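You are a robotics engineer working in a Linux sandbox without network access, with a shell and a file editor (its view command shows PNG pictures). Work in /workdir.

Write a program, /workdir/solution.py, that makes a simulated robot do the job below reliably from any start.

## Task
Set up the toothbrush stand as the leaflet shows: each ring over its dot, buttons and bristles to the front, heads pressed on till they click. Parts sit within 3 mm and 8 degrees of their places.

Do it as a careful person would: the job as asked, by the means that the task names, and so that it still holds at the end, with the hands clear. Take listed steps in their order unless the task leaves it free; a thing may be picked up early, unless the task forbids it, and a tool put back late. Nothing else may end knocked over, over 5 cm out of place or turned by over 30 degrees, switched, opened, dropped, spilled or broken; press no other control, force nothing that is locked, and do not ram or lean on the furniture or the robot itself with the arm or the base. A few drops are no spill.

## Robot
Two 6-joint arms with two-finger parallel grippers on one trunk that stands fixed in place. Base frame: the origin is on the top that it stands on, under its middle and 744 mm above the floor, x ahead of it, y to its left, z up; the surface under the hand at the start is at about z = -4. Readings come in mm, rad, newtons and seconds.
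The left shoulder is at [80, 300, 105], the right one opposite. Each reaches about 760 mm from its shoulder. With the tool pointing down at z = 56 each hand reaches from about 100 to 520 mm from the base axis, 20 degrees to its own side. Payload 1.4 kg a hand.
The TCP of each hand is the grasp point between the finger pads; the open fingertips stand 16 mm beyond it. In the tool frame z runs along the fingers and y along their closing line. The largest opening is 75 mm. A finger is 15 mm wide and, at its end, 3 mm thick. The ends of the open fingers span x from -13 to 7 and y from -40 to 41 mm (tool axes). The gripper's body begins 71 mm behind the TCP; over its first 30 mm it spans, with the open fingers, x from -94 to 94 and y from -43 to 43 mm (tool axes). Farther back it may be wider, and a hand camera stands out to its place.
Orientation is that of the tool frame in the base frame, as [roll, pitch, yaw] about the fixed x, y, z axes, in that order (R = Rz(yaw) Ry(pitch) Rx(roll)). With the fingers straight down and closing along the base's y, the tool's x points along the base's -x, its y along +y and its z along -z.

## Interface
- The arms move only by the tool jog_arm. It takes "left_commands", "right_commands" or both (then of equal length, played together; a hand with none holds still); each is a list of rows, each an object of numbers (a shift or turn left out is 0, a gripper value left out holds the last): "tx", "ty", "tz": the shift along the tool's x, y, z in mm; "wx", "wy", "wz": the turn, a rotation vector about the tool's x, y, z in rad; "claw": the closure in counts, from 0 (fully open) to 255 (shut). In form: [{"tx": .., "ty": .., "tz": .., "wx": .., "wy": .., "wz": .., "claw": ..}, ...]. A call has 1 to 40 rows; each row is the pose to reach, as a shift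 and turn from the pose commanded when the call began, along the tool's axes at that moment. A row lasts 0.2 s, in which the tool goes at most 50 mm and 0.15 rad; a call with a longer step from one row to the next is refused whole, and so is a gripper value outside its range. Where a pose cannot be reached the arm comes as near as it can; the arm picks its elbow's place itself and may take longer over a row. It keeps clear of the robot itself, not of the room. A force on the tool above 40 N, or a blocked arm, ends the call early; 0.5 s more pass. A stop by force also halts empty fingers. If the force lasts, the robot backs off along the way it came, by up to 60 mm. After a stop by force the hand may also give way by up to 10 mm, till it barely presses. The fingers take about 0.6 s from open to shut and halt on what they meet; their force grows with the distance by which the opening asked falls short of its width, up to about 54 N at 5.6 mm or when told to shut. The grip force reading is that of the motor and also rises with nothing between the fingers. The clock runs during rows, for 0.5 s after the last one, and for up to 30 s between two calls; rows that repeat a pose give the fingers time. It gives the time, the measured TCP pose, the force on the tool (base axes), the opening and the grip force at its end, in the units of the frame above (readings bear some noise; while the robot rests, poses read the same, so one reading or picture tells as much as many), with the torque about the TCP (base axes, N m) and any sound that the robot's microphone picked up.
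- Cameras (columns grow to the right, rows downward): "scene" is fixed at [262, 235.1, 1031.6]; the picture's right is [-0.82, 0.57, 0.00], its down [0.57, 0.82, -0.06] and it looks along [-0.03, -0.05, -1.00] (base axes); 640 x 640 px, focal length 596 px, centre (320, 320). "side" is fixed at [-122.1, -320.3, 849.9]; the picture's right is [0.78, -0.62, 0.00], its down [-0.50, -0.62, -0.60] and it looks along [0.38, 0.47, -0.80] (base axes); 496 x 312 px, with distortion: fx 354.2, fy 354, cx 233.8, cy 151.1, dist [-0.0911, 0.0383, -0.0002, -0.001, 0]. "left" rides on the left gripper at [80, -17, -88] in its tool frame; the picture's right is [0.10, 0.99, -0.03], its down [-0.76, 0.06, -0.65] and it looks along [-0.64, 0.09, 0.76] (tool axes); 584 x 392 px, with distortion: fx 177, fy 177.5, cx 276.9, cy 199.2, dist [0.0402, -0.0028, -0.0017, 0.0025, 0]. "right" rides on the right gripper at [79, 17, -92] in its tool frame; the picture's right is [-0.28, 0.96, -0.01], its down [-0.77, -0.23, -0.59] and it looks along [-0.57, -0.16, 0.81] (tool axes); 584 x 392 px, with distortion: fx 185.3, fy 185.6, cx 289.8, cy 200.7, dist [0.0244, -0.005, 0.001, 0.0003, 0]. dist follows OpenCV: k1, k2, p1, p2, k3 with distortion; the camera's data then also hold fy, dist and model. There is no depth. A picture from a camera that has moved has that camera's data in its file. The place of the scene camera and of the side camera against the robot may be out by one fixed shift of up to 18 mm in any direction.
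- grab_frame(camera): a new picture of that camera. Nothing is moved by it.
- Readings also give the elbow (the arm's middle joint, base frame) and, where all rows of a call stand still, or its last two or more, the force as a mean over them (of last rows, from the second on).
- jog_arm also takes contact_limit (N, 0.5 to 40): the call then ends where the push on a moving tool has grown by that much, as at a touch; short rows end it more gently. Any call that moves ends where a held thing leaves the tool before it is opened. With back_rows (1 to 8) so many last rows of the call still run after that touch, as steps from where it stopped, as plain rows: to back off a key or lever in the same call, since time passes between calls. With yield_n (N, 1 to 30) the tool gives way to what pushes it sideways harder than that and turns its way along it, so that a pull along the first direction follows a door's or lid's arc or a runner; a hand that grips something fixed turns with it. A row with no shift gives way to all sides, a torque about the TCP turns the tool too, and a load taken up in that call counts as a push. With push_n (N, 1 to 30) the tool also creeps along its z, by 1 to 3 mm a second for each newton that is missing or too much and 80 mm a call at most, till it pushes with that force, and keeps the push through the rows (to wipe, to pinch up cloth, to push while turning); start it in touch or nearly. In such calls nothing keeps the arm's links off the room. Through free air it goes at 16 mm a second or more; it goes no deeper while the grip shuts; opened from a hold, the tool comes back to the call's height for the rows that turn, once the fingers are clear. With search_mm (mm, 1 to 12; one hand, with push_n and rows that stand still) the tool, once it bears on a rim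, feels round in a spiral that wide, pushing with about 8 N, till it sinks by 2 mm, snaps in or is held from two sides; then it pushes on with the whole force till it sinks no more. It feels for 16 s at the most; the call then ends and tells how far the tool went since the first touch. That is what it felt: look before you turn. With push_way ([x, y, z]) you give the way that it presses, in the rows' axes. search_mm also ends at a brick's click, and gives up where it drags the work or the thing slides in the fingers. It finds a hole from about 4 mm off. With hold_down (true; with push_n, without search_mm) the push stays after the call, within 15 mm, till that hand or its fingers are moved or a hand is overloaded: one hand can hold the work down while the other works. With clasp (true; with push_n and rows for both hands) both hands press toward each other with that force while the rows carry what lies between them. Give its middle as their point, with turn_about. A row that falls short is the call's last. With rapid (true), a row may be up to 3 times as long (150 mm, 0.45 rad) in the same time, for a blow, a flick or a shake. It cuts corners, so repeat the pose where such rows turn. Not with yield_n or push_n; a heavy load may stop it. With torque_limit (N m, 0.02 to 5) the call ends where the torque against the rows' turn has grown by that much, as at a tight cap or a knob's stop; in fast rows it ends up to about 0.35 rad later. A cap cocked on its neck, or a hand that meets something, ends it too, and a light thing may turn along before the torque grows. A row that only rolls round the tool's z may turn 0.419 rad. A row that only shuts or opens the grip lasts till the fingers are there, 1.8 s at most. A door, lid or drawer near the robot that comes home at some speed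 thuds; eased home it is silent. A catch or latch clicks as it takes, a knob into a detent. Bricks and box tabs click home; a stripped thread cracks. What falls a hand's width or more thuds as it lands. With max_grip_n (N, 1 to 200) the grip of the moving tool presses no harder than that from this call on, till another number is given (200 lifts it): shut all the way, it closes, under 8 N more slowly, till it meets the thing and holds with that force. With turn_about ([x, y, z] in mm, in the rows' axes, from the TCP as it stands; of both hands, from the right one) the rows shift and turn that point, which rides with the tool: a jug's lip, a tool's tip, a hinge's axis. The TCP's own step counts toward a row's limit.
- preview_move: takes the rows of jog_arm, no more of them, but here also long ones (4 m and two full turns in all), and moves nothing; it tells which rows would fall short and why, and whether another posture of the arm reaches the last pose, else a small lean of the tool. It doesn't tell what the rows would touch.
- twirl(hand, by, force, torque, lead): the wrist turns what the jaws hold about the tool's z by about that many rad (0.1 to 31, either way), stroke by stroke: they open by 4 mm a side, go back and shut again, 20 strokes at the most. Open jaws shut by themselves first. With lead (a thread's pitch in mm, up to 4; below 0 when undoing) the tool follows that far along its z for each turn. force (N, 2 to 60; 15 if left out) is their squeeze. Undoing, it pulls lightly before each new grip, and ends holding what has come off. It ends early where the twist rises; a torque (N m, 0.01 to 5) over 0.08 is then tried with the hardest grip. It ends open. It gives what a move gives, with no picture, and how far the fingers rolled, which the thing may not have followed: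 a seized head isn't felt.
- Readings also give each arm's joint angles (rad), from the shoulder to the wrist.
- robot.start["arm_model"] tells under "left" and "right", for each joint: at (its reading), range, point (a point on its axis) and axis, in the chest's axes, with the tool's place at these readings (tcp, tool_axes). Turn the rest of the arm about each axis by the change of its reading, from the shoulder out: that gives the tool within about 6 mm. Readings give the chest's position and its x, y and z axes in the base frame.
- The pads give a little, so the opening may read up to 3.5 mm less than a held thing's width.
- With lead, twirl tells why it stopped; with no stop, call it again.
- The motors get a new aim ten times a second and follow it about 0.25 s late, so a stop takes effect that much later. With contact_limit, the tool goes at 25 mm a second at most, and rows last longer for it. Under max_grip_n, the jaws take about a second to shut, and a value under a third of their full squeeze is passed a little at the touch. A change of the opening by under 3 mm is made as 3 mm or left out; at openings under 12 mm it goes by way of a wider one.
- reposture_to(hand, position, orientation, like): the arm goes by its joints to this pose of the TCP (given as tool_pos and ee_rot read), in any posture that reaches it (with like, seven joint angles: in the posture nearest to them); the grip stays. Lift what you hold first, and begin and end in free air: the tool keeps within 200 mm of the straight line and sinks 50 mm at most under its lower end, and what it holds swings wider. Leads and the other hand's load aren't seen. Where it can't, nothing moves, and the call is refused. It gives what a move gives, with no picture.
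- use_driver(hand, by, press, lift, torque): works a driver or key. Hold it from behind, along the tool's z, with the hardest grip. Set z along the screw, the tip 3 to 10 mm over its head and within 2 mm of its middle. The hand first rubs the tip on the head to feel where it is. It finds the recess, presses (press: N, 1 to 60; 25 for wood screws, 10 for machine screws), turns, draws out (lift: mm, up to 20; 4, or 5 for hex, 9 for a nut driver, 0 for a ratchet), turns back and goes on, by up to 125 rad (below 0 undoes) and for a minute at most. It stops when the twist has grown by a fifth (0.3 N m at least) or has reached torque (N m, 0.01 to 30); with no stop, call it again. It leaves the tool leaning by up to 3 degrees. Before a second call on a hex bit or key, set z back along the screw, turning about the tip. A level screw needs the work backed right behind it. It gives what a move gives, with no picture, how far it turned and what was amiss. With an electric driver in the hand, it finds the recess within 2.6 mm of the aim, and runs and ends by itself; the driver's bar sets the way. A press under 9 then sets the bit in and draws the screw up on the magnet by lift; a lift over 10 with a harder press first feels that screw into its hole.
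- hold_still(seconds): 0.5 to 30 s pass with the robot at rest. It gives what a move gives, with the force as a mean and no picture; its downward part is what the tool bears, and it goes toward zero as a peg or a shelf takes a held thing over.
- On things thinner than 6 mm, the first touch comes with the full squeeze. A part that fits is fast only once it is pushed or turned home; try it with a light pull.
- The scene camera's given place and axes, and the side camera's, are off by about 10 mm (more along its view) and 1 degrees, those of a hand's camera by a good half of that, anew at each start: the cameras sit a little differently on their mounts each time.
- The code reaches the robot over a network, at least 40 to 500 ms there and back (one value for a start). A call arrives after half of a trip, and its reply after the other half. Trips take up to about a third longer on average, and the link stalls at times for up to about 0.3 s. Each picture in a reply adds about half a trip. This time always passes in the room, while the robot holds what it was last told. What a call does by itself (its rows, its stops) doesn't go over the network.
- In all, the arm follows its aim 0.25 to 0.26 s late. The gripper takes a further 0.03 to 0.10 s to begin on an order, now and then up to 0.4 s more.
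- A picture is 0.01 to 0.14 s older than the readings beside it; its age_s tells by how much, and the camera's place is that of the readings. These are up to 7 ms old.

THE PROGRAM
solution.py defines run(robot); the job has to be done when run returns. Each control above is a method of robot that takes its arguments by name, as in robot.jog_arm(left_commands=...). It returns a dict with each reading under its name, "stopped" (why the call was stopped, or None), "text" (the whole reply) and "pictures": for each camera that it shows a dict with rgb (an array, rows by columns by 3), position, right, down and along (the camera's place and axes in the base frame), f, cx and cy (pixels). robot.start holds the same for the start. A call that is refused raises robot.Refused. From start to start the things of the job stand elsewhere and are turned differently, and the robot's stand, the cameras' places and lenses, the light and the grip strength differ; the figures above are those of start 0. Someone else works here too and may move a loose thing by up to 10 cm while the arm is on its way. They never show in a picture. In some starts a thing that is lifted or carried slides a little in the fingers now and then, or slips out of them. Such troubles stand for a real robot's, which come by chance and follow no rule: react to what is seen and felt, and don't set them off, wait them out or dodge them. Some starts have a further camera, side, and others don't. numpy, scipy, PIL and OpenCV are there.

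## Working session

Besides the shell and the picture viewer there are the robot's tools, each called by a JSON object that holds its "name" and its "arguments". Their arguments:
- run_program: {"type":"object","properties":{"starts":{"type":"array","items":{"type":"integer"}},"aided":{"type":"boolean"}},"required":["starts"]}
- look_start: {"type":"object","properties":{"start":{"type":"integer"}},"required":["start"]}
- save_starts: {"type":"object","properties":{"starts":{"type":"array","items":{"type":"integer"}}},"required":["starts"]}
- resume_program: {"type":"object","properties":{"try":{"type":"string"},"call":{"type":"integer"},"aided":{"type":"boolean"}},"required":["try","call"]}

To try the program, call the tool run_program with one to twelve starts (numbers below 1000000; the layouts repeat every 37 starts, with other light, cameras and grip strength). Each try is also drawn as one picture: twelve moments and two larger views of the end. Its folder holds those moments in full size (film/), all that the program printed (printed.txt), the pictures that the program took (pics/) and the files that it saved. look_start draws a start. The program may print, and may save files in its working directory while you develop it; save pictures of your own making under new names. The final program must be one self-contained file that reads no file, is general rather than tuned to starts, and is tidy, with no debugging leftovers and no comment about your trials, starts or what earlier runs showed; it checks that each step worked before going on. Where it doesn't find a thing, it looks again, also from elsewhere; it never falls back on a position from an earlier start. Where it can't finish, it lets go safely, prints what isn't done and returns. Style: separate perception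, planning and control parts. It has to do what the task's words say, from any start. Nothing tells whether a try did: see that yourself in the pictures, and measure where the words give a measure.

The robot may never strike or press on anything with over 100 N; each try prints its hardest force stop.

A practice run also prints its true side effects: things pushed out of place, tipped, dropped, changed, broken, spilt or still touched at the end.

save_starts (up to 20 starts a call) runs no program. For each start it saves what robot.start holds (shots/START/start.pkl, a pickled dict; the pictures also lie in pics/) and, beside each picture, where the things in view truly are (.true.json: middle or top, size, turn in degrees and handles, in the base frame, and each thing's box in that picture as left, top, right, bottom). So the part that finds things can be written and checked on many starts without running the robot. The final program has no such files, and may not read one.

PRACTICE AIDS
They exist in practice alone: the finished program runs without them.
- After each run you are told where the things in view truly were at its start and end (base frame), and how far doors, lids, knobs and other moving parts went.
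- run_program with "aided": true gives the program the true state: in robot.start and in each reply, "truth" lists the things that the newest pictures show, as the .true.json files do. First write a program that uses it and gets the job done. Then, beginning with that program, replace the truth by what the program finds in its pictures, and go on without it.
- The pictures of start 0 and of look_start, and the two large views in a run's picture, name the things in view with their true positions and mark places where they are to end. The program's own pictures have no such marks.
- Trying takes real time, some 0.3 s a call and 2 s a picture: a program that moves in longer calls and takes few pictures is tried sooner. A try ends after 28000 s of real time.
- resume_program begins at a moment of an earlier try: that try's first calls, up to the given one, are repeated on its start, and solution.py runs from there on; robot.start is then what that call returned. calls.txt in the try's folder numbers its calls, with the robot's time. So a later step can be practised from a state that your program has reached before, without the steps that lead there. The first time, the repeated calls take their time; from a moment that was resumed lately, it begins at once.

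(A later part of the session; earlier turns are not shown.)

```bash
cd /workdir && cat src/26_scene.py src/22_edges.py
```

```text
# ======================================================================================
# Perception: what is known of the work place
# ======================================================================================

class Scene:
    """The site, the parts found so far, and whatever else stands around."""

    SURE, LIKELY, FAINT = 0.5, 0.3, 0.2

    def __init__(self, site, palette):
        self.site, self.palette = site, palette
        self.kit = ([(CUP, "mint")] * 2 + [(HANDLE, "white")] * 3 + [(HEAD, "white")] * 3 + [(COVER, "blue")] * 3
                    + [(RING, colour) for colour in site.dot_colours])
        self.parts, self.refuted, self.clutter = [], [], []

    def others(self, part):
        return [other for other in self.parts if other is not part]

    def missing(self):
        wanted = list(self.kit)
        for part in self.parts:
            wanted.remove((part.kind, part.colour))
        return wanted

    def on_stand(self, without=None):
        return [part for part in self.others(without) if self.site.under_stand(part.middle)]

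    def forget(self, part):
        if part in self.parts:
            self.parts.remove(part)
            self.refuted.append(part)

    def is_new(self, guess):
        """Whether a guess is of a missing sort, leaves room for the known parts, and has not twice proved wrong."""
        errors = sum(old.kind is guess.kind and norm(old.middle - guess.middle) < 10 for old in self.refuted)
        return ((guess.kind, guess.colour) in self.missing() and errors < 2
                and not self.site.looks_like(guess.colour, guess.middle)
                and not any(guess.overlaps(part) for part in self.parts))

    def guesses(self, views, ground, earlier=()):
        """Where, over a grid of the floor, some pictures might show missing parts; the likeliest come first."""
        found = find_parts(self.missing(), views, self.palette, self.site, self.parts, ground, earlier)
        for guess in filter(self.is_new, found):
            yield self.settle_on_floor(guess, best_views(views, guess.middle, 8), self.parts)

    def discover(self, views):
        """Adds the missing parts that the pictures show for sure, and returns the doubtful guesses."""
        doubtful, count = [], len(self.parts)
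        middle = self.site.pose[1, 3]
        for guess in self.guesses(views, level_grid((-110, middle - 600), (640, middle + 600), 3, 0)):
            if guess.score > self.LIKELY:
                (self.parts if guess.score > self.SURE else doubtful).append(guess)
        return self.discover(views) if self.missing() and len(self.parts) > count else doubtful

    def settle_on_floor(self, part, views, others):
        """The best of the ways in which a part can rest where it was seen: either end up, or lying either way."""
        others = [other for other in others if not other.overlaps(part)]
        choices = []
        for way in ways_round(part):
            axis = way.pose[:3, 2]
            turn = lying_turn(way.kind, heading(axis)) if way.lying else rot_x(np.pi * (axis[2] < 0))
            way = replace(way, pose=resting_pose(way, turn, np.r_[way.middle[:2], self.site.floor(way.middle)]))
            choices.append(fit_part(way, views, self.palette, others, resting_freedom(way)))
        return max(choices, key=lambda choice: choice.score - 0.1 * (choice.pose[2, 2] < -0.7))

    def reconsider(self, fit, views, others):
        """A doubtful fit, or a clearly better one that lies a little aside or leans on something."""
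        if fit.score > self.SURE + 0.1:
            return fit
        size = np.sqrt(fit.kind.radius * max(fit.shape.middle[2], fit.kind.radius))
        aside = align_freely(fit, views, self.palette, others, (6, 6, 0), 0)
        fits = [(0, fit), (0.03, fit_part(aside, views, self.palette, others, resting_freedom(aside)))]
        for start in ways_round(fit)[:1 + fit.lying]:
            leaning = align_freely(start, views, self.palette, others, 0.7 * size, 0.2)
            leaning = fit_part(leaning, views, self.palette, others, np.diag([2, 2, 2, 0.05, 0.05, 0.05]))
            fits.append((0.03, self.settle_on_floor(leaning, views, others)))
            if abs(leaning.pose[2, 2]) < np.cos(0.12) and self.site.height_of(leaning) > -4:
                fits.append((0.15, leaning))
        return max(fits, key=lambda row: row[1].score - row[0])[1]

    def refine(self, fit, views, others):
        """A fit to close-ups, thought over, and turned as a panel, a cover's mouth or an upright head's bristles show."""
        fit = self.reconsider(fit, views, others)
        if fit.kind is HANDLE:
            return replace(fit, pose=blend(fit.pose, find_panel(fit, views, others).pose, [0.5])[0])
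        if fit.kind is COVER and fit.lying:
            return find_mouth(fit, views)
        if fit.kind is not HEAD or fit.lying:
            return fit
        fit = sharpen(find_bristles(fit, views), views, self.palette, others, np.diag([1, 1, 0.5, 0, 0, 0.03]))
        return follow_bristles(fit, views)

    def agreed(self, fit, views, others):
        """Whether each of some pictures shows a part where all of them together put it."""
        return all(sharpen(fit, [view], self.palette, others, np.eye(6, 3)).proof > 0.56 for view in views)

    def levelling(self, views):
        """The small turn of all that was seen which makes the floor level and the handles plumb."""
        centre = self.site.pose[:3, 3]
        rows = [[0, 1 / 0.005, 0, 0], [0, 0, 1 / 0.003, 0]]
        for part in self.parts:
            sway = 0.03 * (part.kind is HANDLE and not part.lying)
            pose = fit_outline(part.shape, part.pose, best_views(views, part.middle, 12),
                               np.diag([3, 3, 3, sway, sway, 0.1]), self.others(part), 2.5).pose
            rise = self.site.height_of(replace(part, pose=pose))
            rows.append(np.r_[1, (part.middle - centre)[:2], rise] / 0.7)
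            if sway:
                rows += list(np.c_[np.eye(3)[1:], -pose[:2, 2]] / 0.004)
        rows, weights = np.array(rows), np.ones((len(rows), 1))
        for _ in range(5):
            plane = np.linalg.lstsq(weights * rows[:, :3], weights * rows[:, 3:])[0]
            weights = (1 + (rows[:, :3] @ plane - rows[:, 3:]) ** 2 / 4) ** -0.5
        return turned_about(centre, [-plane[2, 0], plane[1, 0], 0])

    def refit(self, views):
        site = self.site
        site.pose = site.board_pose = fit_outline(site.shape, site.pose, best_views(views, site.pose[:3, 3], 14),
                                                  np.diag([2, 2, 2, 0, 0, 0.02]), reach=2).pose
        self.parts = [self.settle_on_floor(part, best_views(views, part.middle, 8), self.parts) for part in self.parts]

    def out_of_place(self, view):
        """The parts that a picture should show plainly, but does not."""
        gone = []
        for part in self.parts:
            points = apply(part.pose, part.shape.outline(unapply(part.pose, view.eye), marks=False)[0])
            if (view.pixel_size(part.middle) < 1.8 and len(points) > 5
                    and open_to_view(view, points, self.others(part)).mean() > 0.6
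                    and sharpen(part, [view], self.palette, self.others(part), 2 * np.eye(6, 3)).score < self.FAINT):
                gone.append(part)
        return gone

    def fit_at_seat(self, part, seat, views):
        """The best fit of a part that is in its seat, or stuck at some height over it, where it may lean."""
        def fit_from(rise, tilt):
            sway = 0.005 + 0.5 * norm(tilt)
            return sharpen(replace(home, pose=home.pose @ make_pose(rot_exp(tilt), rise * UP)), views, self.palette,
                           self.others(part), np.diag([1, 1, 1.5, sway, sway, 0.2 * part.kind.keyed]))

        home = replace(part, pose=make_pose(rot_z(heading(part.pose[:3, 0])), seat[:3, 3]))
        if part.kind is HANDLE:
            home = find_panel(home, views, self.others(part))
        fits = [fit_from(rise, np.zeros(3)) for rise in (0, 9, 18)]
        if fits[0].score < self.SURE + 0.1:
            fits += [fit_from(9, tilt) for tilt in circle(0.05, 0, around(6))]
        return max(fits, key=lambda fit: fit.score + 0.07 * (fit is fits[0]))

    def fit_at_grip(self, part, view):
        """The pose in which a part shows between the open fingers and the pose that it is likely to have, if it is there."""
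        view.doubt, others, ray = 0.05, self.others(part), unit(part.middle - view.eye)
        fit, aside = (fit_outline(part.shape, start.pose, [view], 3 * np.eye(6, 3), others, 5)
                      for start in (part, align_freely(part, [view], self.palette, others, (6, 6, 0), 0)))
        fit = aside if aside.support > fit.support + 0.1 and aside.seen > 0.8 * fit.seen else fit
        shift, large = (fit.pose - part.pose)[:3, 3] * (min(fit.support, fit.seen) > 0.55), part.shape.middle[2] > 25
        debug("   seen", fit.support, fit.seen, shift)
        if fit.seen > 0.55 and fit.support < 0.5 or abs(shift @ np.cross(ray, view.tool[:3, 1])) > 3 + large:
            return None
        return shifted(part.pose, shift), shifted(part.pose, credible(shift, ray, 0.35 * large))

    def fit_in_hand(self, held, grip, view, point, slides=(0,), swings=(0,)):
        """The best fit of a held part that, from some grip, has slid down by one of some ways and swung about a point."""
        part, others = replace(held, pose=view.tool @ invert(grip)), self.others(held)
        hinge, pivot, view.doubt = view.tool[:3, 1], apply(part.pose, point), 0.5
        turns = (0.03 * hinge, 0.015 * np.cross(hinge, UP), 0.1 * (part.kind is HANDLE) * part.pose[:3, 2])
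        freedom = np.column_stack([np.eye(6, 3) * [1, 1, 2]]
                                  + [np.r_[np.cross(turn, part.middle - pivot), turn] for turn in turns])
        fits = [(sharpen(replace(part, pose=turned_about(pivot, swing * hinge) @ shifted(part.pose, -slide * UP)),
                         [view], self.palette, others, freedom), swing) for slide in slides for swing in swings]
        return max(fits, key=lambda row: row[0].proof + 0.4 * row[0].contrast - 0.2 * abs(row[1]))[0]

    def fit_stand(self, views, pivot, held=None, doubt=1.3):
        """Fits the stand with all that is on it; the pose of the fit is its motion."""
        return fit_outline(Group(self.site, self.on_stand(held)), np.eye(4), views,
                           np.diag([doubt, doubt, 1.3, 0.003, 0.003, doubt / 400]), [held] * bool(held), 2 + doubt, pivot)

    def move_stand(self, pose):
        """Takes the stand, with all that is on it, to a new place on the board."""
        level = make_pose(rot_z(heading(pose[:3, 0])), np.r_[pose[:2, 3], self.site.pose[2, 3]])
        motion = level @ invert(self.site.pose)
        for thing in self.on_stand() + [self.site]:
            thing.pose = motion @ thing.pose

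    def map_clutter(self, views, landmarks):
        """Notes, as outlines with heights, the leaflet, the board's holders and pegs, and other things nearby."""
        site, level = self.site, self.site.pose[2, 3]
        local = unapply(site.pose, landmarks)
        loose = np.array([norm(landmarks[:, :2] - part.middle[:2]) < 45 for part in self.parts]).any(0)
        raised = (local[:, 2] > 15) & ~loose
        behind = raised & (site.inside_board(landmarks) > 0) & (local[:, 0] < -190)
        self.clutter = [(point + circle(35, 0, around(8)), point[2] + 15)
                        for point in landmarks[raised & ~site.in_work_area(landmarks) & ~behind]]
        self.clutter += [(part.middle + circle(20, 0, around(12)), level + 13) for part in self.parts
                         if part.kind is HANDLE and not part.lying]
        corner = np.array([site.board_edges[0], site.board_edges[2], 0])
        pegs = corner + site.scale * (PEGS_FROM_BOARD_CORNER[:, None] + circle(*PEG_SIZE, around(8)))
        self.clutter += [(peg, peg[0, 2]) for peg in apply(site.board_pose, pegs)]
        slope, foot = stats.siegelslopes(local[behind, 0], local[behind, 2])
        sheet = local[behind & (abs(local[:, 0] - foot - slope * local[:, 2]) < 5)]
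        left, right = sheet[:, 1].min() - 35, sheet[:, 1].max() + 35
        for height in np.arange(0, sheet[:, 2].max() + 30, 6):
            strip = itertools.product((foot + slope * height, foot + slope * height - 150), (left, right), (0,))
            self.clutter.append((apply(site.pose, list(strip)), level + height + 6))
        ground = level_grid((-110, site.pose[1, 3] - 660), (640, site.pose[1, 3] + 660), 6, level + 15)
        tints, counts = common_tints(views, ground)
        cloth = ndimage.binary_opening((self.palette.likeness("blue", tints) > 0.5) & (counts > 0), iterations=4)
        depths = 6 * ndimage.distance_transform_edt(cloth)
        self.clutter += [(point + circle(5, 0, around(4)), level + min(15 + depth, 60))
                         for point, depth in zip(ground[cloth], depths[cloth])]


# ======================================================================================
# Perception: fitting outlines to the edges in pictures
# ======================================================================================

def find_edges(view, points, outward, reach):
    """Looks across projected outline points for the nearest strong edge.

    Returns how many pixels outward each edge lies, the directions of the search and a weight for each.
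    """
    pixels = view.project(points)
    along = unit(view.project(points + 0.1 * np.cross(unit(points - view.eye), outward)) - pixels)
    across = along[:, ::-1] * [1, -1]
    steps = np.arange(-np.ceil(2 * reach) - 2, np.ceil(2 * reach) + 3) / 2
    line = pixels[:, None] + steps[:, None] * across[:, None]
    strips = view.sample(view.levels, np.hstack([line + side * along[:, None] for side in (-0.8, 0, 0.8)]))
    profile = strips.reshape(len(points), 3, len(steps), 3).mean(1)
    slope = norm(profile[:, 2:] - profile[:, :-2])
    before, here, after, steps = slope[:, :-2], slope[:, 1:-1], slope[:, 2:], steps[2:-2]
    score = np.sqrt(here) * ((here >= before) & (here > after)) * np.exp(-0.5 * (steps / reach) ** 2)
    pick = np.arange(len(points)), score.argmax(1)
    before, here, after = before[pick], here[pick], after[pick]
    offset = steps[pick[1]] + np.clip(0.25 * (after - before) / np.maximum(2 * here - before - after, 1e-6), -0.3, 0.3)
    return offset, across, (score[pick] > 0) * np.clip((here - 4) / 12, 0, 1)


def open_to_view(view, points, others):
    """Which points the picture shows, clear of the robot and of other things."""
    seen = view.shows(view.project(points)) & (unapply(view.pose, points)[..., 2] > 20)
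    for other in others:
        if seen.any():
            seen[seen] = ~other.hides(view.eye, points[seen])
    return seen


@dataclass
class Fit:
    """A fitted pose, the growth in size, the share of the outline that lies on edges, and the share in view."""
    pose: np.ndarray
    growth: float
    support: float
    seen: float


def credible(shift, ray, depth_share=0.35):
    """What to take for real of a shift that one picture shows; along the line of sight it tells the least."""
    return 0.8 * shift + (depth_share - 0.8) * (shift @ ray) * ray


def fit_outline(shape, pose, views, freedom, others=(), reach=4.0, pivot=None, growth=0.0):
    """Moves a shape until its outline lies on the pictures' edges.

    The columns of freedom are the likely errors of the pose: shifts and turns about the pivot.
    Each picture may be out by a small shift of its own, and all edges by a common swell.
    """
    pivot = apply(pose, shape.middle) if pivot is None else pivot
    size = freedom.shape[1]
    values = np.zeros(size + 2 + 2 * len(views))

    def current():
        motion = freedom @ values[:size]
        return shifted(turned_about(pivot, motion[3:]) @ pose, motion[:3]), pivot + motion[:3], 1 + growth * values[size]

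    for span in np.maximum(reach * 0.72 ** np.arange(8), 1.5):
        moved, centre, grown = current()
        normal, pull = np.eye(len(values)), -values.copy()
        on_edge = in_view = best_share = 0.0
        for k, view in enumerate(views):
            points, outward = shape.outline(unapply(moved, view.eye))
            points, outward = apply(moved, grown * points), outward @ moved[:3, :3].T
            seen = open_to_view(view, points, others)
            if seen.sum() < 5:
                continue
            points, outward, pixel = points[seen], outward[seen], view.pixel_size(centre)
            offsets, across, weights = find_edges(view, points, outward, span)
            gradient = ((view.project(points[:, None] + 0.1 * np.eye(3)) - view.project(points)[:, None])
                        * across[:, None]).sum(2) / 0.1
            slopes = np.zeros((len(points), len(values)))
            slopes[:, :size] = np.hstack([gradient, np.cross(points - centre, gradient)]) @ freedom
            slopes[:, size] = growth * (gradient * (points - moved[:3, 3])).sum(1)
            slopes[:, size + 1] = 0.2
            slopes[:, size + 2 + 2 * k:size + 4 + 2 * k] = across * view.doubt / pixel
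            errors = offsets - slopes[:, size + 1:] @ values[size + 1:]
            worth = min(1.0, 1.2 / pixel) ** 2
            on_edge += worth * ((weights > 0.15) & (abs(errors) < max(0.8, 0.7 / pixel))).sum()
            in_view, best_share = in_view + worth * len(points), max(best_share, seen.mean())
            weights = worth * weights / (1 + (errors / (0.35 * span)) ** 2) / 0.8 ** 2
            normal += slopes.T @ (slopes * weights[:, None])
            pull += slopes.T @ (weights * errors)
        values += np.linalg.solve(normal, pull)
    moved, _, grown = current()
    return Fit(moved, grown, on_edge / max(in_view, 1e-6), best_share)
```

```bash
cd /workdir && cat src/24_find.py
```

```text
# ======================================================================================
# Perception: finding the stand and the parts
# ======================================================================================

@dataclass(eq=False)
class Part:
    """A part as it was last seen.

    With it go how well its colour stood out, the share of its outline in view, and how much of that lay on edges.
    """
    kind: Kind
    colour: str
    shape: Shape
    pose: np.ndarray
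    contrast: float = 0.0
    seen: float = 0.0
    support: float = 0.0

    def __str__(self):
        return f"{self.colour} {self.kind.name}"

    @property
    def score(self):
        return np.sqrt(max(self.contrast, 0) * max(self.support - 0.25, 0) / 0.75)

    @property
    def proof(self):
        """The support, drawn toward a middling one where little of the part is in view."""
        return np.average([self.support, 0.7], weights=[self.seen, 0.25])

    @property
    def middle(self):
        return apply(self.pose, self.shape.middle)

    @property
    def lying(self):
        return abs(self.pose[2, 2]) < 0.7

    def hides(self, eye, points):
        rays, offset = unit(points - eye), self.middle - eye
        if (norm(np.cross(rays, offset)) > self.shape.middle[2] + self.kind.radius).all():
            return np.zeros(len(points), bool)
        return self.shape.hides(unapply(self.pose, eye), unapply(self.pose, points), 1.0)

    def overlaps(self, other):
        mine, theirs = (apply(part.pose, part.shape.discs[:, :3]) for part in (self, other))
        return (norm(mine[:, None] - theirs) < 0.6 * (self.shape.discs[:, 6:7] + other.shape.discs[:, 6])).any()


class Group:
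    """Several things that are fitted as one, in the base frame."""

    def __init__(self, site, parts):
        self.things, self.parts = [site] + parts, parts

    def outline(self, eye):
        rows = []
        for thing in self.things:
            points, outward = thing.shape.outline(unapply(thing.pose, eye))
            row = np.hstack([apply(thing.pose, points), outward @ thing.pose[:3, :3].T])
            for part in self.parts:
                row = row if part is thing else row[~part.hides(eye, row[:, :3])]
            rows.append(row)
        return np.hsplit(np.vstack(rows), 2)


class Site:
    """The stand, the board under it, and the gap from that to the board of the next work place on its left.

    The stand's x points to its front, its y to the robot's right.
    """

    BOARD_THICKNESS, BOARD_BORDER = 9.0, 8.0

    def __init__(self, pose, scale, dot_colours):
        self.pose, self.scale, self.dot_colours = pose, scale, dot_colours
        self.shape = stand_shape(scale)
        self.board_pose, self.board_edges, self.gap = pose, (np.inf, np.inf, np.inf), 0.0

    def spot(self, point):
        return self.pose @ make_pose(position=self.scale * np.array(point))

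    def inside_board(self, points):
        """How far points lie inside the board's front, left and right edge."""
        front, right, _ = np.moveaxis(unapply(self.board_pose, points), -1, 0)
        return np.min([edge - out for edge, out in zip(self.board_edges, (front, -right, right))], 0)

    def floor(self, points):
        """The height of what a thing would rest on at some points: the table, a board or the stand's plate."""
        off_board = np.maximum(self.inside_board(points), self.next_door(points)) < 0
        rise = np.select([self.under_stand(points), off_board], [PLATE_TOP, -self.BOARD_THICKNESS])
        return self.board_pose[2, 3] + self.scale * rise

    def height_of(self, part):
        """How far a part floats over the floor."""
        points = apply(part.pose, part.shape.creases[:, 0])
        return points[:, 2].min() - self.floor(points).min()

    def under_stand(self, points):
        return (abs(unapply(self.pose, points)[..., :2]) < self.scale * np.add(PLATE_CORNER, PLATE[0][0] - 3)).all(-1)

    def looks_like(self, colour, points):
        """Which points lie where the stand itself has a colour."""
        if colour in self.dot_colours:
            return norm((points - self.spot(DOTS[self.dot_colours.index(colour)])[:3, 3])[..., :2]) < DOT_RADIUS
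        return self.under_stand(points) & (colour == "white")

    def far_off(self, points):
        return (self.inside_board(points) < -240) | (unapply(self.board_pose, points)[..., 0] < -380)

    def walled(self, points):
        """At which points walls may stand: far off the board, save on the left, where the table goes on."""
        front, right, _ = np.moveaxis(unapply(self.board_pose, points), -1, 0)
        return self.far_off(points) & ((right > -self.board_edges[1]) | (front < -380))

    def next_door(self, points):
        """How far points lie inside the board of the next work place."""
        front, right, _ = np.moveaxis(unapply(self.board_pose, points), -1, 0)
        return np.minimum(-right - self.board_edges[1] - self.gap, self.board_edges[0] + 15 - front)

    def in_work_area(self, points):
        return ~self.far_off(points) & (self.next_door(points) < 15)

    def unknown_heights(self, points):
        """How high things may stand outside the work area: next door they are low at the edge and tall at the back."""
        depth, behind = self.next_door(points) - 14, -190 - unapply(self.board_pose, points)[..., 0]
        next_door = np.minimum(2.2 * depth, 125) + 3 * np.maximum(behind, 0)
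        return np.select([depth > -14 * (behind > 0), self.far_off(points)], [next_door, 130], -np.inf)


def best_views(views, point, count):
    seeing = [view for view in views if open_to_view(view, point + circle(8, 0, around(4)), ()).sum() > 2]
    return sorted(seeing, key=lambda view: norm(view.eye - point) / view.focal[0])[:count]


def find_plates(views, palette):
    """Yields the white patches that have the size of the stand's plate: their middles, directions and scales."""
    grid = level_grid((40, -650), (600, 650), 3, PLATE_TOP)
    tints, counts = common_tints(views, grid)
    for least in (0.5, 0.15, 0.9):
        plates = ndimage.binary_fill_holes((palette.likeness("white", tints) > least) & (counts > 1))
        labels, count = ndimage.label(cv2.morphologyEx(plates.astype(np.uint8), cv2.MORPH_OPEN,
                                                       cv2.getStructuringElement(cv2.MORPH_ELLIPSE, (17, 17))))
        for label in range(1, count + 1):
            centre, sides, angle = cv2.minAreaRect(grid[labels == label, :2].astype(np.float32))
            scale = max(sides) / (2 * (PLATE_CORNER[1] + PLATE[0][0]))
            if 0.8 < scale < 1.25 and 2.3 < max(sides) / min(sides) < 4:
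                yield centre, np.radians(angle) + np.pi / 2 * (sides[0] > sides[1]), scale


def find_stand(views, palette):
    """Looks for a long white plate with three dots of different colours."""
    for centre, front, scale in find_plates(views, palette):
        near = best_views(views, np.r_[centre, PLATE_TOP], 14)
        fits = [fit_outline(stand_shape(scale), make_pose(rot_z(front + flip), np.r_[centre, height]), near,
                            np.diag([8, 8, 8, 0, 0, 0.05]), reach=7, growth=0.05)
                for flip in (0, np.pi) for height in (-6, 2, 10)]
        fit = max(fits, key=lambda fit: fit.support)
        inside, outside = (np.median(common_tints(near, apply(fit.pose, scale * fit.growth * rings))[0], 1)
                           for rings in DOTS[:, None] + circle(np.array([4, 15])[:, None, None], 0, around(8)))
        names = palette.name_dots(inside - outside)
        if names:
            palette.colours.update(zip(names, inside))
            return Site(fit.pose, scale * fit.growth, names)
    return None


def find_board(views, palette, site):
    """Finds the light border of the board around the stand, the dark board next to it, and the floor's colours."""
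    distances, edges, insides, outsides = np.arange(0, 300, 1.5), [], [], []
    for direction, start, widths in (((1, 0, 0), 58, (-250, 250)), ((0, -1, 0), 200, (-200, 40)),
                                     ((0, 1, 0), 200, (-40, 200))):
        lines = ((start + distances)[:, None, None] * np.array(direction)
                 + np.linspace(*widths, 60)[:, None] * np.cross(UP, direction))
        profile = np.median(common_tints(views, apply(site.pose, site.scale * lines))[0], 1)
        rise = (profile[4:] - profile[:-4]) @ [0, -1, 10]
        border = np.argmax(rise > min(0.25, 0.6 * rise.max())) + 3
        edges.append(site.scale * (start + distances[border] + site.BOARD_BORDER))
        insides.append(profile[max(border - 40, 0):border - 2])
        outsides.append(profile[border + 12:border + 28])
        if direction[1] < 0:
            site.gap = site.scale * (distances[22 + rise[border + 20:border + 80].argmin()] - 2 * site.BOARD_BORDER)
    site.board_edges = tuple(edges)
    palette.colours.update(board=np.median(np.vstack(insides), 0), table=np.median(np.vstack(outsides), 0))


def resting_pose(part, rotation, spot):
    """The pose in which a part, so turned, has its middle over a spot of the floor."""
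    lowest = (part.shape.creases[:, 0] @ rotation[2]).min()
    return make_pose(rotation, spot - np.r_[(rotation @ part.shape.middle)[:2], lowest])


def lying_turn(kind, direction, roll=0.0):
    return rot_z(direction) @ rot_y(np.pi / 2 - kind.taper) @ rot_z(roll)


def colour_contrast(part, views, palette, others=(), shifts=np.zeros((1, 3)), band=0.0):
    """How much more of a part's colour lies just inside its outline than outside, for some shifts of it."""
    total, weight = np.zeros(len(shifts)), 1e-6
    for view in views:
        points, outward = part.shape.outline(unapply(part.pose, view.eye), marks=False)
        every = slice(None, None, len(points) // 40 + 1)
        points, outward = apply(part.pose, points[every]), outward[every] @ part.pose[:3, :3].T
        seen, pixel = open_to_view(view, points, others), view.pixel_size(part.middle)
        if seen.sum() > 5:
            step = outward[seen] * max(band, 1.6 * pixel, 1.4, 0.13 * part.kind.radius)
            pixels = view.project(np.vstack([points[seen] - step, points[seen] + step]) + shifts[:, None])
            contrast = palette.contrast(part.colour, *np.hsplit(view.sample(view.tints, pixels), 2))
            one_sided = norm(contrast @ (outward[seen] - outward[seen].mean(0))) / seen.sum()
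            worth = seen.mean() * min(1.0, 1.2 / pixel) ** 2
            total, weight = total + worth * (contrast.mean(1) - 0.7 * one_sided), weight + worth
    return total / max(weight, 0.3)


def align_by_colour(part, spot, lying, views, palette, others):
    """The best resting pose of a part near a spot."""
    def trial(direction, centre, along, across):
        rotation = lying_turn(part.kind, direction) if lying else part.pose[:3, :3]
        shifts = level_grid((-2, -2), (3, 3), 1, 0).reshape(-1, 3) * [along, across, 0] @ rot_z(direction).T
        moved = replace(part, pose=resting_pose(part, rotation, centre))
        scores = colour_contrast(moved, views, palette, others, shifts, band=0.8 * across)
        return scores.max(), direction, centre + shifts[scores.argmax()], rotation

    across = 0.3 * part.kind.radius
    along, turn = max(across, 0.25 * part.shape.middle[2] * lying), np.pi / 8
    trials = [trial(direction, spot, along, across) for direction in around(16 if lying else 1)]
    for _ in range(3):
        _, direction, centre, _ = max(trials, key=lambda row: row[0])
        along, across, turn = 0.55 * along, 0.55 * across, 0.5 * turn
        trials = [trial(direction + side * turn, centre, along, across) for side in ((-1, 0, 1) if lying else (0,))]
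    contrast, _, centre, rotation = max(trials, key=lambda row: row[0])
    return replace(part, pose=resting_pose(part, rotation, centre), contrast=contrast)


def align_freely(part, views, palette, others, step, sway):
    """A part moved, in ever smaller steps along each axis, and tilted by some sway, to where its colour shows best."""
    shifts = np.unique(np.array(list(itertools.product((-1, -0.5, 0, 0.5, 1), repeat=3))) * step, axis=0)
    tilts = np.unique(level_grid((-1, -1), (2, 2), 1, 0).reshape(-1, 3) * sway, axis=0)
    for share in 0.72 ** np.arange(7):
        trials = [replace(part, pose=part.pose @ turned_about(part.shape.middle, share * tilt)) for tilt in tilts]
        scores = np.array([colour_contrast(trial, views, palette, others, share * shifts, 0.45 * share * part.kind.radius)
                           for trial in trials])
        trial, shift = np.unravel_index((scores - 1e-4 * norm(shifts) - 1e-3 * norm(tilts)[:, None]).argmax(), scores.shape)
        part = replace(part, pose=shifted(trials[trial].pose, share * shifts[shift]))
    return part


def end_for_end(part):
    pivot = part.shape.bulk if part.kind is HANDLE else part.shape.middle
    return replace(part, pose=part.pose @ turned_about(pivot, [np.pi, 0, 0]))


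def ways_round(part):
    """A part as it is, and end for end where it may rest so and its outline can tell."""
    return [part, end_for_end(part)] if part.kind is CUP or part.lying and part.kind.keyed else [part]


def find_mouth(cover, views):
    """A lying cover with its open end where slanting views show streaks inside a dark rim."""
    disc, lead = np.vstack([circle(radius, 0, around(6 * radius)) for radius in range(1, 8)]), 0.0
    for view in views:
        facing = unit(view.eye - cover.middle) @ cover.pose[:3, 2]
        points = np.vstack([disc, circle(10.3, 0, around(40))]) * cover.shape.scale + 2 * (facing > 0) * cover.shape.middle
        grey = 1000 * view.sample(view.tints, view.project(apply(cover.pose, points))[None])[0, :, 2]
        inner, plane = grey[:len(disc)], disc + UP
        streaks = np.std(inner - plane @ np.linalg.lstsq(plane, inner)[0])
        lead += facing ** 3 * np.clip(streaks + np.median(inner) - np.median(grey[len(disc):]) - 3, -12, 12)
    return end_for_end(cover) if lead > 0 else cover


def shows_shaft(ring, view, palette):
    """Whether a grey shaft, and not the ring's own inner wall, shows in its hole."""
    ring = sharpen(ring, [view], palette, (), np.eye(6, 3))
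    points = ring.shape.scale * np.array([circle(0, np.linspace(9, 12, 12), 0), circle(7.5, 9, around(12))])
    tints = view.sample(view.tints, view.project(apply(ring.pose, points)))
    core, face = (np.median(tints, 1) - palette.colours["white"])[:, :2]
    return core @ face < 0.7 * face @ face


def turned_on_axis(part, angle):
    return replace(part, pose=part.pose @ make_pose(rot_z(angle)))


def find_panel(handle, views, others):
    """A handle turned about its axis to where its dark panel shows, within the outline that each picture gives it."""
    angles, darkness, bare = around(360), np.zeros(360), copy.copy(handle.shape)
    bare.marks = bare.marks[:0]
    rings = bare.scale * np.vstack([circle(HANDLE.radius, np.linspace(45, 97, 9)[:, None], angles),
                                    circle(HANDLE.radius - 1, np.linspace(106, 114, 4)[:, None], angles)])
    for view in views:
        fit = fit_outline(bare, handle.pose, [view], np.diag([2, 2, 1, 0.005, 0.005, 0]), others, edge_reach(handle, [view]))
        points = apply(fit.pose, rings)
        shades = view.sample(view.tints, view.project(points)) @ [-2, 2, -10]
        facing = (unit(view.eye - points[4]) * (circle(1, 0, angles) @ fit.pose[:3, :3].T)).sum(1)
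        worth = open_to_view(view, points[4], others) * open_to_view(view, points[10], others) * np.maximum(facing - 0.05, 0)
        step = np.clip(np.median(shades[:9], 0) - shades[9:].mean(0) - 0.35, -0.3, 0.3)
        darkness += step * worth * (fit.support / view.pixel_size(handle.middle)) ** 2
    darkness = ndimage.uniform_filter1d(darkness, int(np.degrees(2 * PANEL_ANGLE)) | 1, mode="wrap")
    return turned_on_axis(handle, angles[ndimage.gaussian_filter1d(darkness, 1, mode="wrap").argmax()])


def find_blue_side(head, views, others):
    """A head turned about its axis to where its brush shows the bluest."""
    angles, total, weight = around(72), np.zeros(72), np.full(72, 0.1)
    radii = np.r_[np.linspace(5, 8.5, 5), np.linspace(-2.5, -0.5, 5)]
    points = apply(head.pose, head.shape.scale * circle(radii[:, None], BRUSH_HEIGHT, angles))
    for view in views:
        step = np.subtract(*view.sample(view.tints, view.project(points)).reshape(2, 5, 72, 3).mean(1))
        worth = open_to_view(view, points[2], others) * open_to_view(view, points[7], others)
        worth = worth / view.pixel_size(points[2, 0]) ** 2
        total, weight = total + worth * np.clip(step @ [-1, 1, 0], -0.15, 0.15), weight + worth
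    return turned_on_axis(head, angles[ndimage.gaussian_filter1d(total / weight, 5, mode="wrap").argmax()])


def tuft_points(part, view):
    """Rows of points across that side of a head's tufts which a picture shows, and how squarely it is seen."""
    sight = unit(unapply(part.pose, view.eye) - part.shape.scale * BRUSH_HEIGHT * UP)
    rows = circle(5.0, np.linspace(3.6, 7.8, 6)[:, None], np.arctan2(sight[1], -sight[2]) + np.linspace(-1, 1, 25))
    return part.shape.scale * (rows @ rot_y(np.pi / 2).T + BRUSH_HEIGHT * UP), 1 - sight[0] ** 2


def find_bristles(part, views):
    """A head turned about its axis to where close-ups show the most stripes on its tufts."""
    choices, strength = [turned_on_axis(part, angle) for angle in around(72)], np.zeros(72)
    for (k, choice), view in itertools.product(enumerate(choices), views):
        points, worth = tuft_points(choice, view)
        grey = view.sample(view.tints, view.project(apply(choice.pose, points)))[..., 2].mean(0)
        strength[k] += worth * max(abs(np.diff(grey)).sum() - 2 * np.ptp(grey), 0)
    return choices[ndimage.gaussian_filter1d(strength, 3, mode="wrap").argmax()]


def follow_bristles(part, views):
    """A head turned a little, so that its brush runs along the stripes between the tufts."""
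    turns = np.linspace(-0.35, 0.35, 71)
    strength = np.zeros(len(turns))
    for view in views:
        points, worth = tuft_points(part, view)
        middle = points.mean((0, 1))
        points = apply(part.pose, middle + (points - middle).reshape(-1, 3) @ rot_z(-turns))
        grey = view.sample(view.levels, view.project(points))[..., 0].reshape(len(turns), 6, 25)
        strength += worth * (np.diff(grey.mean(1)) ** 2).mean(1)
    return turned_on_axis(part, turns[ndimage.gaussian_filter1d(strength, 5).argmax()])


def resting_freedom(part, shift=3.0):
    """The likely errors of a part that rests on the floor."""
    freedom = np.diag([shift, shift, 0.7, 0, 0, 0.3 * (part.lying or part.kind.keyed)])
    if part.lying:
        freedom[3:, 3] = 0.3 * part.kind.keyed * part.pose[:3, 2]
        freedom[3:, 4] = 0.02 * np.cross(UP, part.pose[:3, 2])
    return freedom


def edge_reach(part, views):
    """How many pixels from a part's outline its edges are looked for."""
    return max([3.0] + [min(2.2 / view.pixel_size(part.middle), 5) for view in views])


def sharpen(part, views, palette, others, freedom):
    """A part fitted to the edges in some pictures, and scored by its edges and its colour."""
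    fit = fit_outline(part.shape, part.pose, views, freedom, others, edge_reach(part, views))
    part = replace(part, pose=fit.pose, seen=fit.seen, support=fit.support)
    return replace(part, contrast=colour_contrast(part, views, palette, others)[0])


def fit_part(part, views, palette, others, freedom):
    """A part fitted to some pictures; where it has a front, that is found anew."""
    if part.kind.keyed:
        find_front = find_panel if part.kind is HANDLE else find_blue_side
        part = find_front(sharpen(part, views, palette, others, freedom), views, others)
    return sharpen(part, views, palette, others, freedom)


def find_blobs(kind, colour, palette, tints, background, step):
    """On a grid, how much each point is the very middle of a patch of a colour against a background."""
    patch = cv2.GaussianBlur(tints, (0, 0), 0.4 * kind.radius / step)
    blobs = cv2.GaussianBlur(np.float32(palette.contrast(colour, patch, background)), (0, 0), 0.5 * kind.radius / step)
    blobs -= cv2.GaussianBlur(blobs, (0, 0), 2.0 * kind.radius / step)
    return blobs * (blobs == ndimage.maximum_filter(blobs, int(2 * kind.radius / step) | 1))


def find_parts(wanted, views, palette, site, known, ground, earlier=()):
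    """Looks over a grid of the floor for loose parts of some kinds and colours; the likeliest come first.

    They may stand out from their surroundings, or from what earlier pictures show there.
    """
    step, found = ground[1, 0, 0] - ground[0, 0, 0], []
    ground = np.dstack([ground[..., :2], site.floor(ground)])
    groups = [views, earlier] if earlier else [views]
    overhead = functools.cache(lambda level: [common_tints(group, ground + level * UP) for group in groups])
    free = np.all([site.in_work_area(ground)]
                  + [norm(ground[..., :2] - part.middle[:2]) > part.kind.radius for part in known], 0)
    for (kind, colour), lying in itertools.product(dict.fromkeys(wanted), (False, True)):
        model = Part(kind, colour, part_shape(kind, site.scale), site.pose)
        height = 1.3 * kind.radius if lying else kind.plainest
        (tints, counts), *before = overhead(min((8, 24, 64, 110), key=lambda level: abs(level - height)))
        backgrounds = [cv2.GaussianBlur(tints, (0, 0), 2.0 * kind.radius / step)]
        backgrounds += [cv2.GaussianBlur(old, (0, 0), 0.4 * kind.radius / step) for old, _ in before]
        guesses = []
        for background in backgrounds:
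            blobs = find_blobs(kind, colour, palette, np.where(counts[..., None] > 0, tints, background), background, step)
            peaks = (blobs > 0.1) & free & ~site.looks_like(colour, ground)
            for spot in ground[peaks][np.argsort(-blobs[peaks])][:10 if lying else 40]:
                near = best_views(views, spot + 0.6 * height * UP, 8)
                guesses.append((align_by_colour(model, spot, lying, near, palette, known), near))
        for guess, near in sorted(guesses, key=lambda row: -row[0].contrast)[:8]:
            if guess.contrast > 0.15:
                found.append(fit_part(guess, near, palette, known, resting_freedom(guess)))
    return sorted(found, key=lambda part: -part.score)
```

```bash
cd /workdir && cat src/65_porter.py src/70_job.py
```

```text
# ======================================================================================
# Control: moving parts
# ======================================================================================

class Porter:
    """Takes parts, carries them and sets them down."""

    NUDGES = ((0, 0), (-2.5, 0), (2.5, 0), (0, 2.3), (0, -2.3), (-4.5, 0), (4.5, 0))
    JAM = np.array([6.0, 6.0, 4.5])
    SWINGS, CLEAR_GAIN = np.linspace(-0.35, 0.35, 11), 0.17

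    def __init__(self, rig, scout):
        self.rig, self.scout, self.scene = rig, scout, scout.scene
        self.hold = self.origin = self.lift = self.first_grip = self.seen_grip = None
        self.openings, self.shifts, self.clicked = [], 0, []
        self.half_on = self.upside_down = None

    def is_holding(self):
        return 1.5 < self.rig.arm.opening < self.hold.width + 5

    def take(self, part, transfer):
        """Grips a part and lifts it clear."""
        rig, arm = self.rig, self.rig.use(transfer.hand)
        self.hold, tool, tips = transfer.hold, part.pose @ transfer.grip, (0, 0, 12)
        opened = rig.reach(arm, opening=self.hold.opening)
        if opened.clearance(arm.true_joints[None])[0] < 4:
            rig.park()
        arm.set_opening(self.hold.opening)
        rig.travel(standoff(opened, tool))
        self.scout.watch()
        arm.settle(shifted(tool, 5 * UP), tips, tries=6)
        miss = arm.settle(tool, tips, 1.2, tries=2)
        if miss > 5:
            raise Trouble(f"the fingers do not get to the {part}")
        view = self.scout.glance()
        debug("at grip", [view], self.scene, part, miss, arm.force)
        poses = self.scene.fit_at_grip(part, view)
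        if poses is None:
            raise Trouble(f"the {part} is not between the fingers")
        seen, likely = poses
        arm.set_opening(-1, max_grip_n=HANDLINGS[part.kind].squeeze)
        debug("gripped", arm.opening, self.hold.width, arm.force)
        if not (self.is_holding() and -8 < arm.opening - self.hold.width < 3.5):
            self.scout.lose(part)
            self.let_go()
            raise Trouble(f"the fingers missed the {part}")
        rig.held, rig.grip = part, self.hold.squared(invert(likely) @ arm.tool)
        self.first_grip = self.seen_grip = self.hold.squared(invert(seen) @ arm.tool)
        self.origin, self.lift = likely, lift_for(part, self.scene.site)
        self.openings, self.shifts = [arm.opening], 0
        arm.glide(shifted(arm.tool, self.lift * UP))
        debug("lifted", rig.track_held(), part, arm.opening)

    def feel_grip(self):
        """Makes sure that the part is still held. Returns whether a tapered part has slid, as the opening tells."""
        if not self.is_holding():
            raise Trouble(f"the {self.rig.held} has slipped out")
        return self.rig.held.kind.keyed and abs(self.rig.arm.opening - self.openings[-1]) > 0.5

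    def check_grip(self, view, gain=CLEAR_GAIN):
        """Whether the part has moved in the fingers, by their opening or by a fit that gains enough; notes its place."""
        rig, part, slid = self.rig, self.rig.held, self.feel_grip()
        self.openings.append(rig.arm.opening)
        slides = self.hold.slides(self.openings[0] - self.openings[-1])
        still = self.scene.fit_in_hand(part, self.seen_grip, view, self.hold.point)
        best = self.scene.fit_in_hand(part, self.first_grip, view, self.hold.point, slides, self.SWINGS)
        moved = slid or best.seen > 0.3 and best.proof > max(still.proof + gain, 0.7)
        debug("in hand", [view], self.scene, best, still.proof, best.proof, best.seen, slid, moved)
        if moved:
            self.shifts += slid or norm((best.pose - still.pose)[:3, 3]) > 6
            rig.grip = self.seen_grip = self.hold.squared(invert(best.pose) @ view.tool)
            rig.track_held()
        return moved

    def trust_grip(self):
        """Makes sure that the held part has not slid too often or too far to be put in its seat."""
        part = self.rig.held
        if self.feel_grip():
            self.check_grip(self.scout.glance())
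        if self.shifts > {HEAD: 0, HANDLE: 1}.get(part.kind, 3) or self.openings[0] - self.openings[-1] > 4:
            raise Trouble(f"the {part} has slid in the fingers")

    def hover(self, goal, height):
        """Carries the held part to above a goal. A long part comes down from higher up, in case it has slid."""
        rig, arm = self.rig, self.rig.arm
        extras = np.linspace(SLIDE * rig.held.kind.keyed, 0, 5)
        postures = arm.calibration.joints_for(shifted(goal @ rig.grip, (height + extras)[:, None] * UP))
        good = (arm.calibration.slack(postures) > 0.03) & (rig.reach(arm).clearance(postures) > 0) | (extras == 0)
        rig.travel(postures[good.argmax()])
        if self.feel_grip():
            self.check_grip(self.scout.glance())
        if extras[good.argmax()]:
            arm.glide(shifted(goal @ rig.grip, height * UP))

    def lower(self, goal, plunge, entry=np.zeros(3)):
        """Lowers the held part step by step. Where it is held up, the hand eases off and that height is returned."""
        arm, foot = self.rig.arm, invert(self.rig.grip)[:3, 3]
        steps = max(int(plunge / 9.5), plunge > 6) + 2
        heights = np.r_[plunge + 8, plunge + 2.5, np.linspace(plunge - 2, -0.5, steps)[plunge < 3:]]
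        for step, height in enumerate(heights):
            aim = shifted(goal @ self.rig.grip, height * UP + entry * (height > plunge / 2))
            arm.glide(aim, 6, foot)
            if step == 1:
                arm.settle(aim, foot, tries=5)
            miss = apply(arm.tool, foot) - apply(aim, foot)
            debug("   lower", height, miss, arm.force)
            if norm(np.maximum(miss, [-99, -99, 0]) * [step > 0, step > 0, 1] / self.JAM) > 1:
                arm.glide(shifted(aim, miss[2] * UP), 6, foot)
                return height + miss[2]
        return 0.0

    def set_down(self, pose, lift=HOVER):
        self.hover(pose, lift)
        if self.shifts:
            self.check_grip(self.scout.glance(), 0.05)
        self.lower(shifted(pose, -2 * bool(self.shifts) * UP), lift - HOVER)
        self.let_go()

    def sight(self, goal, view):
        """A seat as a picture from above shows it, and the direction of that view."""
        part = self.rig.held
        view.doubt, foot = 0.05, part.pose[:3, 3]
        debug("hover", [view], self.scene, part, self.rig.arm.opening)
        fit = self.scene.fit_stand([view], foot, part)
        if fit.support < 0.4 and self.scene.site not in self.scout.cleared:
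            raise Trouble("the stand seems to have been moved")
        shift, ray = (apply(fit.pose, foot) - foot) * (fit.support >= 0.4), unit(foot - view.eye)
        debug("   target", fit.support, fit.seen, shift, shift @ ray)
        return shifted(goal, credible(shift, ray)), heading(ray)

    def insert(self, aim):
        """Whether the held part goes down to where it is aimed at; a head is then pressed until it clicks."""
        part, arm = self.rig.held, self.rig.arm
        handling, loose = HANDLINGS[part.kind], SNAP_TRAVEL * (part.kind is HEAD)
        aim, front = shifted(aim, loose * UP), self.scene.site.pose[:3, 0]
        if self.lower(aim, handling.plunge - loose, handling.entry * front) > handling.catch:
            return False
        debug("down", [self.scout.glance()], self.scene, part)
        if part.kind is not HEAD:
            return part.kind is not RING or shows_shaft(part, self.scout.glance(), self.scene.palette)
        clicked, depth = arm.press_down(aim @ self.rig.grip, HARDEST_PUSH + 6 * (part is self.half_on))
        self.half_on = part if not clicked and 1.5 < depth < 1.5 * SNAP_TRAVEL else None
        if self.half_on:
            raise Trouble(f"the {part} is on its shaft, but has not clicked")
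        self.clicked += [part] * clicked
        return clicked

    def seat(self, goal):
        """Puts the held part in its seat. Where that fails, it is lifted and tried again a little aside.

        A head is lifted so little that a handle which clings to it stays in its socket.
        """
        rig, part = self.rig, self.rig.held
        height, nudges = HANDLINGS[part.kind].plunge + HOVER, list(self.NUDGES)
        self.trust_grip()
        self.hover(goal, height)
        view = self.scout.glance()
        self.check_grip(view)
        goal, direction = self.sight(goal, view)
        for count in range(len(nudges)):
            self.trust_grip()
            if self.insert(shifted(goal, rot_z(direction) @ np.r_[nudges[0], 0])):
                return self.let_go()
            debug("jam", [self.scout.glance()], self.scene, part)
            rig.arm.glide(shifted(goal @ rig.grip, (height - 7 * (part.kind is HEAD)) * UP))
            if not self.check_grip(self.scout.glance(), -0.1 if part.kind is CUP else self.CLEAR_GAIN) or count:
                nudges.pop(0)
        self.upside_down = part if part.kind is COVER else None
        raise Trouble(f"the {part} does not go down")

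    def let_go(self):
        """Opens the fingers and draws the hand back."""
        rig, arm = self.rig, self.rig.arm
        rig.track_held()
        rig.held = None
        arm.set_opening(self.hold.opening)
        self.draw_back()

    def draw_back(self):
        arm, reach = self.rig.arm, self.rig.reach(self.rig.arm)
        if reach.clearance(arm.true_joints[None])[0] < 16:
            arm.glide(arm.calibration.tool_at(standoff(reach, arm.tool)))

    def lift_out(self):
        """Lifts the held part's foot straight up; where the wrist would run out of reach, the part is tipped about it."""
        arm, part = self.rig.arm, self.rig.held
        foot = part.pose[:3, 3]
        hinge = unit(np.cross(foot - arm.kinematics.base, UP))
        tools = np.array([shifted(turned_about(foot, tip * hinge) @ arm.tool, HANDLINGS[part.kind].plunge * UP)
                          for tip in (0, 0.08, 0.16, 0.3)])
        ease = np.minimum(arm.calibration.slack(arm.calibration.joints_for(tools)), 0.02)
        arm.glide(tools[ease.argmax()], point=unapply(arm.tool, foot))

    def put_back(self):
        """Returns the held part to where it was taken, or stands it on open floor if it is not held as planned."""
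        rig, part, reach = self.rig, self.rig.held, self.rig.reach(self.rig.arm)
        if reach.clearance(rig.arm.true_joints[None])[0] < 4:
            self.lift_out()
        amiss = part is self.upside_down or self.shifts and part is not self.half_on
        stance = free_stance(part, rig.grip, replace(reach, load=None)) if amiss else None
        if stance is None:
            self.set_down(self.origin, self.lift)
        else:
            self.set_down(stance)
        if part is self.upside_down:
            part.pose, self.upside_down = end_for_end(part).pose, None

    def abandon(self):
        """Lowers the held part where it is, as far as there is room, and lets go."""
        arm = self.rig.arm
        poses = shifted(arm.tool, -np.arange(0, 300, 3)[:, None] * UP)
        free = np.logical_and.accumulate(self.rig.reach(arm).clearance(arm.calibration.joints_for(poses[1:])) > 0)
        with contextlib.suppress(Trouble):
            arm.glide(poses[free.sum()])
        with contextlib.suppress(Trouble):
            self.let_go()


# ======================================================================================
# Control: the job
# ======================================================================================

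class Job:
    """Brings the parts to their places, step by step."""

    ROUNDS, TRIES_A_ROUND = 3, 4

    def __init__(self, rig, scout):
        self.rig, self.scout, self.scene = rig, scout, scout.scene
        self.porter = Porter(rig, scout)
        self.places = leaflet_places(self.scene.site, self.scene.parts)
        self.shunned = []

    def plan(self, part, place, accepts=None, without=(), hindered=None):
        reaches = {hand: self.rig.reach(arm, [part, *without]) for hand, arm in self.rig.arms.items()}
        return plan_transfer(part, self.scene.site.spot(place.spot), reaches, accepts, self.shunned, hindered)

    def accepts(self, hand, postures):
        return self.rig.use(hand).accepts(postures)

    def loose_parts(self, place):
        seated = [other.occupant(self.scene) for other in self.places]
        return [part for part in self.scene.parts if place.takes(part) and part not in seated]

    def choose(self, place):
        """The loose part that is the easiest to bring to a place."""
        if not self.loose_parts(place):
            self.scout.search((place.kind, place.colour), self.scene.site.pose[:3, 3], 800)
        if not self.loose_parts(place):
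            place.tries += self.TRIES_A_ROUND
            raise Trouble("the part is not in sight")
        return min(self.loose_parts(place), key=lambda part: getattr(self.plan(part, place), "cost", np.inf))

    def verify(self, place, part):
        """Whether a part is down and upright in its place and, if it can still be turned, faces the front.

        Whether a head is down is told by its click, unless the pictures plainly say otherwise.
        """
        seat = self.scene.site.spot(place.spot)
        score = self.scout.inspect(part, seat)
        error = invert(seat) @ part.pose
        turn = heading(error[:3, 0]) * part.kind.keyed
        debug("verify", str(place), error[:3, 3], np.degrees(turn))
        if part.kind is HEAD:
            clicked = part in self.porter.clicked
            down = error[2, 3] < (5 if clicked else 1.5) if score > Scene.SURE else clicked
        else:
            down = error[2, 3] < 4 and norm(error[:3, 3]) < 6 and error[2, 2] > np.cos(0.1)
        if not down:
            return False
        part.pose = seat @ make_pose(rot_z(turn))
        return part.kind is not HANDLE or abs(turn) < np.radians(4 if place.tries < 6 else 6.5)

    def make_room(self, part, place):
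        """Moves the nearest loose part away from one that cannot be gripped because of its neighbours."""
        neighbours = [(other, home) for home in self.places for other in self.loose_parts(home)
                      if other is not part and norm(other.middle - part.middle) < 140]
        if not neighbours or not self.plan(part, place, self.accepts, [other for other, _ in neighbours]):
            return False
        for other, home in sorted(dict(neighbours).items(), key=lambda row: norm(row[0].middle - part.middle)):
            self.scout.study(other)
            transfer = self.plan(other, home, self.accepts, hindered=part)
            if transfer:
                debug("plan", "room", str(other), transfer.hand, transfer.cost)
                self.porter.take(other, transfer)
                self.porter.set_down(transfer.goal)
                return True
        return False

    def advance(self, place):
        """Checks what is in a place, or brings a part one move nearer to being right there."""
        part = place.occupant(self.scene)
        if part is None:
            part = self.choose(place)
            self.scout.study(part)
        elif self.verify(place, part):
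            place.done, self.scout.cleared = True, []
            return
        transfer = self.plan(part, place, self.accepts)
        if transfer is None:
            if self.make_room(part, place):
                return
            place.tries += 1
            raise Trouble("the part cannot be gripped where it is")
        debug("plan", str(place), transfer.hand, transfer.cost, transfer.to_seat)
        self.porter.take(part, transfer)
        if transfer.to_seat:
            self.porter.seat(transfer.goal)
        else:
            self.porter.set_down(transfer.goal)

    def recover(self, place):
        """Frees the hand after a step went wrong, and finds out what has changed."""
        self.rig.arm.set_opening()
        self.rig.track_held()
        part, porter, seat = self.rig.held, self.porter, self.scene.site.spot(place.spot)
        if part is None:
            porter.draw_back()
        elif not porter.is_holding():
            self.trace_fallen(part, seat)
        elif norm((part.pose - seat)[:3, 3]) < (HOVER if part is porter.half_on else HANDLINGS[part.kind].catch):
            porter.let_go()
        else:
            porter.put_back()
            self.scout.locate_stand()
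        self.scout.catch_up()

    def trace_fallen(self, part, seat):
        """A part that has slipped out counts as lost, unless it plainly shows to have dropped into its seat."""
        self.rig.held = None
        if norm((part.pose - seat)[:2, 3]) > 40:
            self.scout.lose(part)
            self.porter.let_go()
        else:
            part.pose = make_pose(rot_z(heading(part.pose[:3, 0])), seat[:3, 3])
            self.porter.let_go()
            self.scout.inspect(part, seat, Scene.SURE)

    def attempt(self, place):
        """Tries to advance a place, and to recover where that goes wrong."""
        place.tries += 1
        for step in (self.advance, self.recover, self.recover, self.recover):
            try:
                return step(place)
            except Trouble as trouble:
                print(f"{place}: {trouble}")
                self.shunned.append(self.rig.arm.tool)
        if self.rig.held:
            self.porter.abandon()

    def work(self):
        for kind, rounds in itertools.product(STEPS, range(1, self.ROUNDS + 1)):
            for place in self.places:
                while (place.kind is kind and not place.done and place.tries < rounds * self.TRIES_A_ROUND
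                       and all(other.done for other in place.below)):
                    self.attempt(place)

    def review(self):
        """Looks at the whole stand once more; the topmost parts that do not show count as not done."""
        views = self.scout.look_around(self.scene.site.spot(130 * UP)[:3, 3], 110, [UP] * 3, distance=240)
        debug("review", views, self.scene)
        amiss = [part for view in views for part in self.scene.out_of_place(view)]
        for place in self.places:
            if place.kind in (COVER, CUP) and place.occupant(self.scene) in amiss:
                debug("amiss", str(place))
                place.done = False

    def finish(self):
        """Does the job, and returns the places that are not done."""
        self.work()
        with contextlib.suppress(Trouble):
            self.review()
        self.work()
        return [place for place in self.places if not place.done]


def run(robot):
    rig = Rig(robot)
    scout = Scout(rig)
    try:
        rig.unfold()
        scout.survey()
    except Trouble as trouble:
        print(f"Nothing is done: {trouble}.")
        return
    left_over = Job(rig, scout).finish()
    with contextlib.suppress(Trouble):
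        rig.park()
    print("Not done: " + ", ".join(map(str, left_over)) + "." if left_over else "The toothbrush stand is set up.")
```

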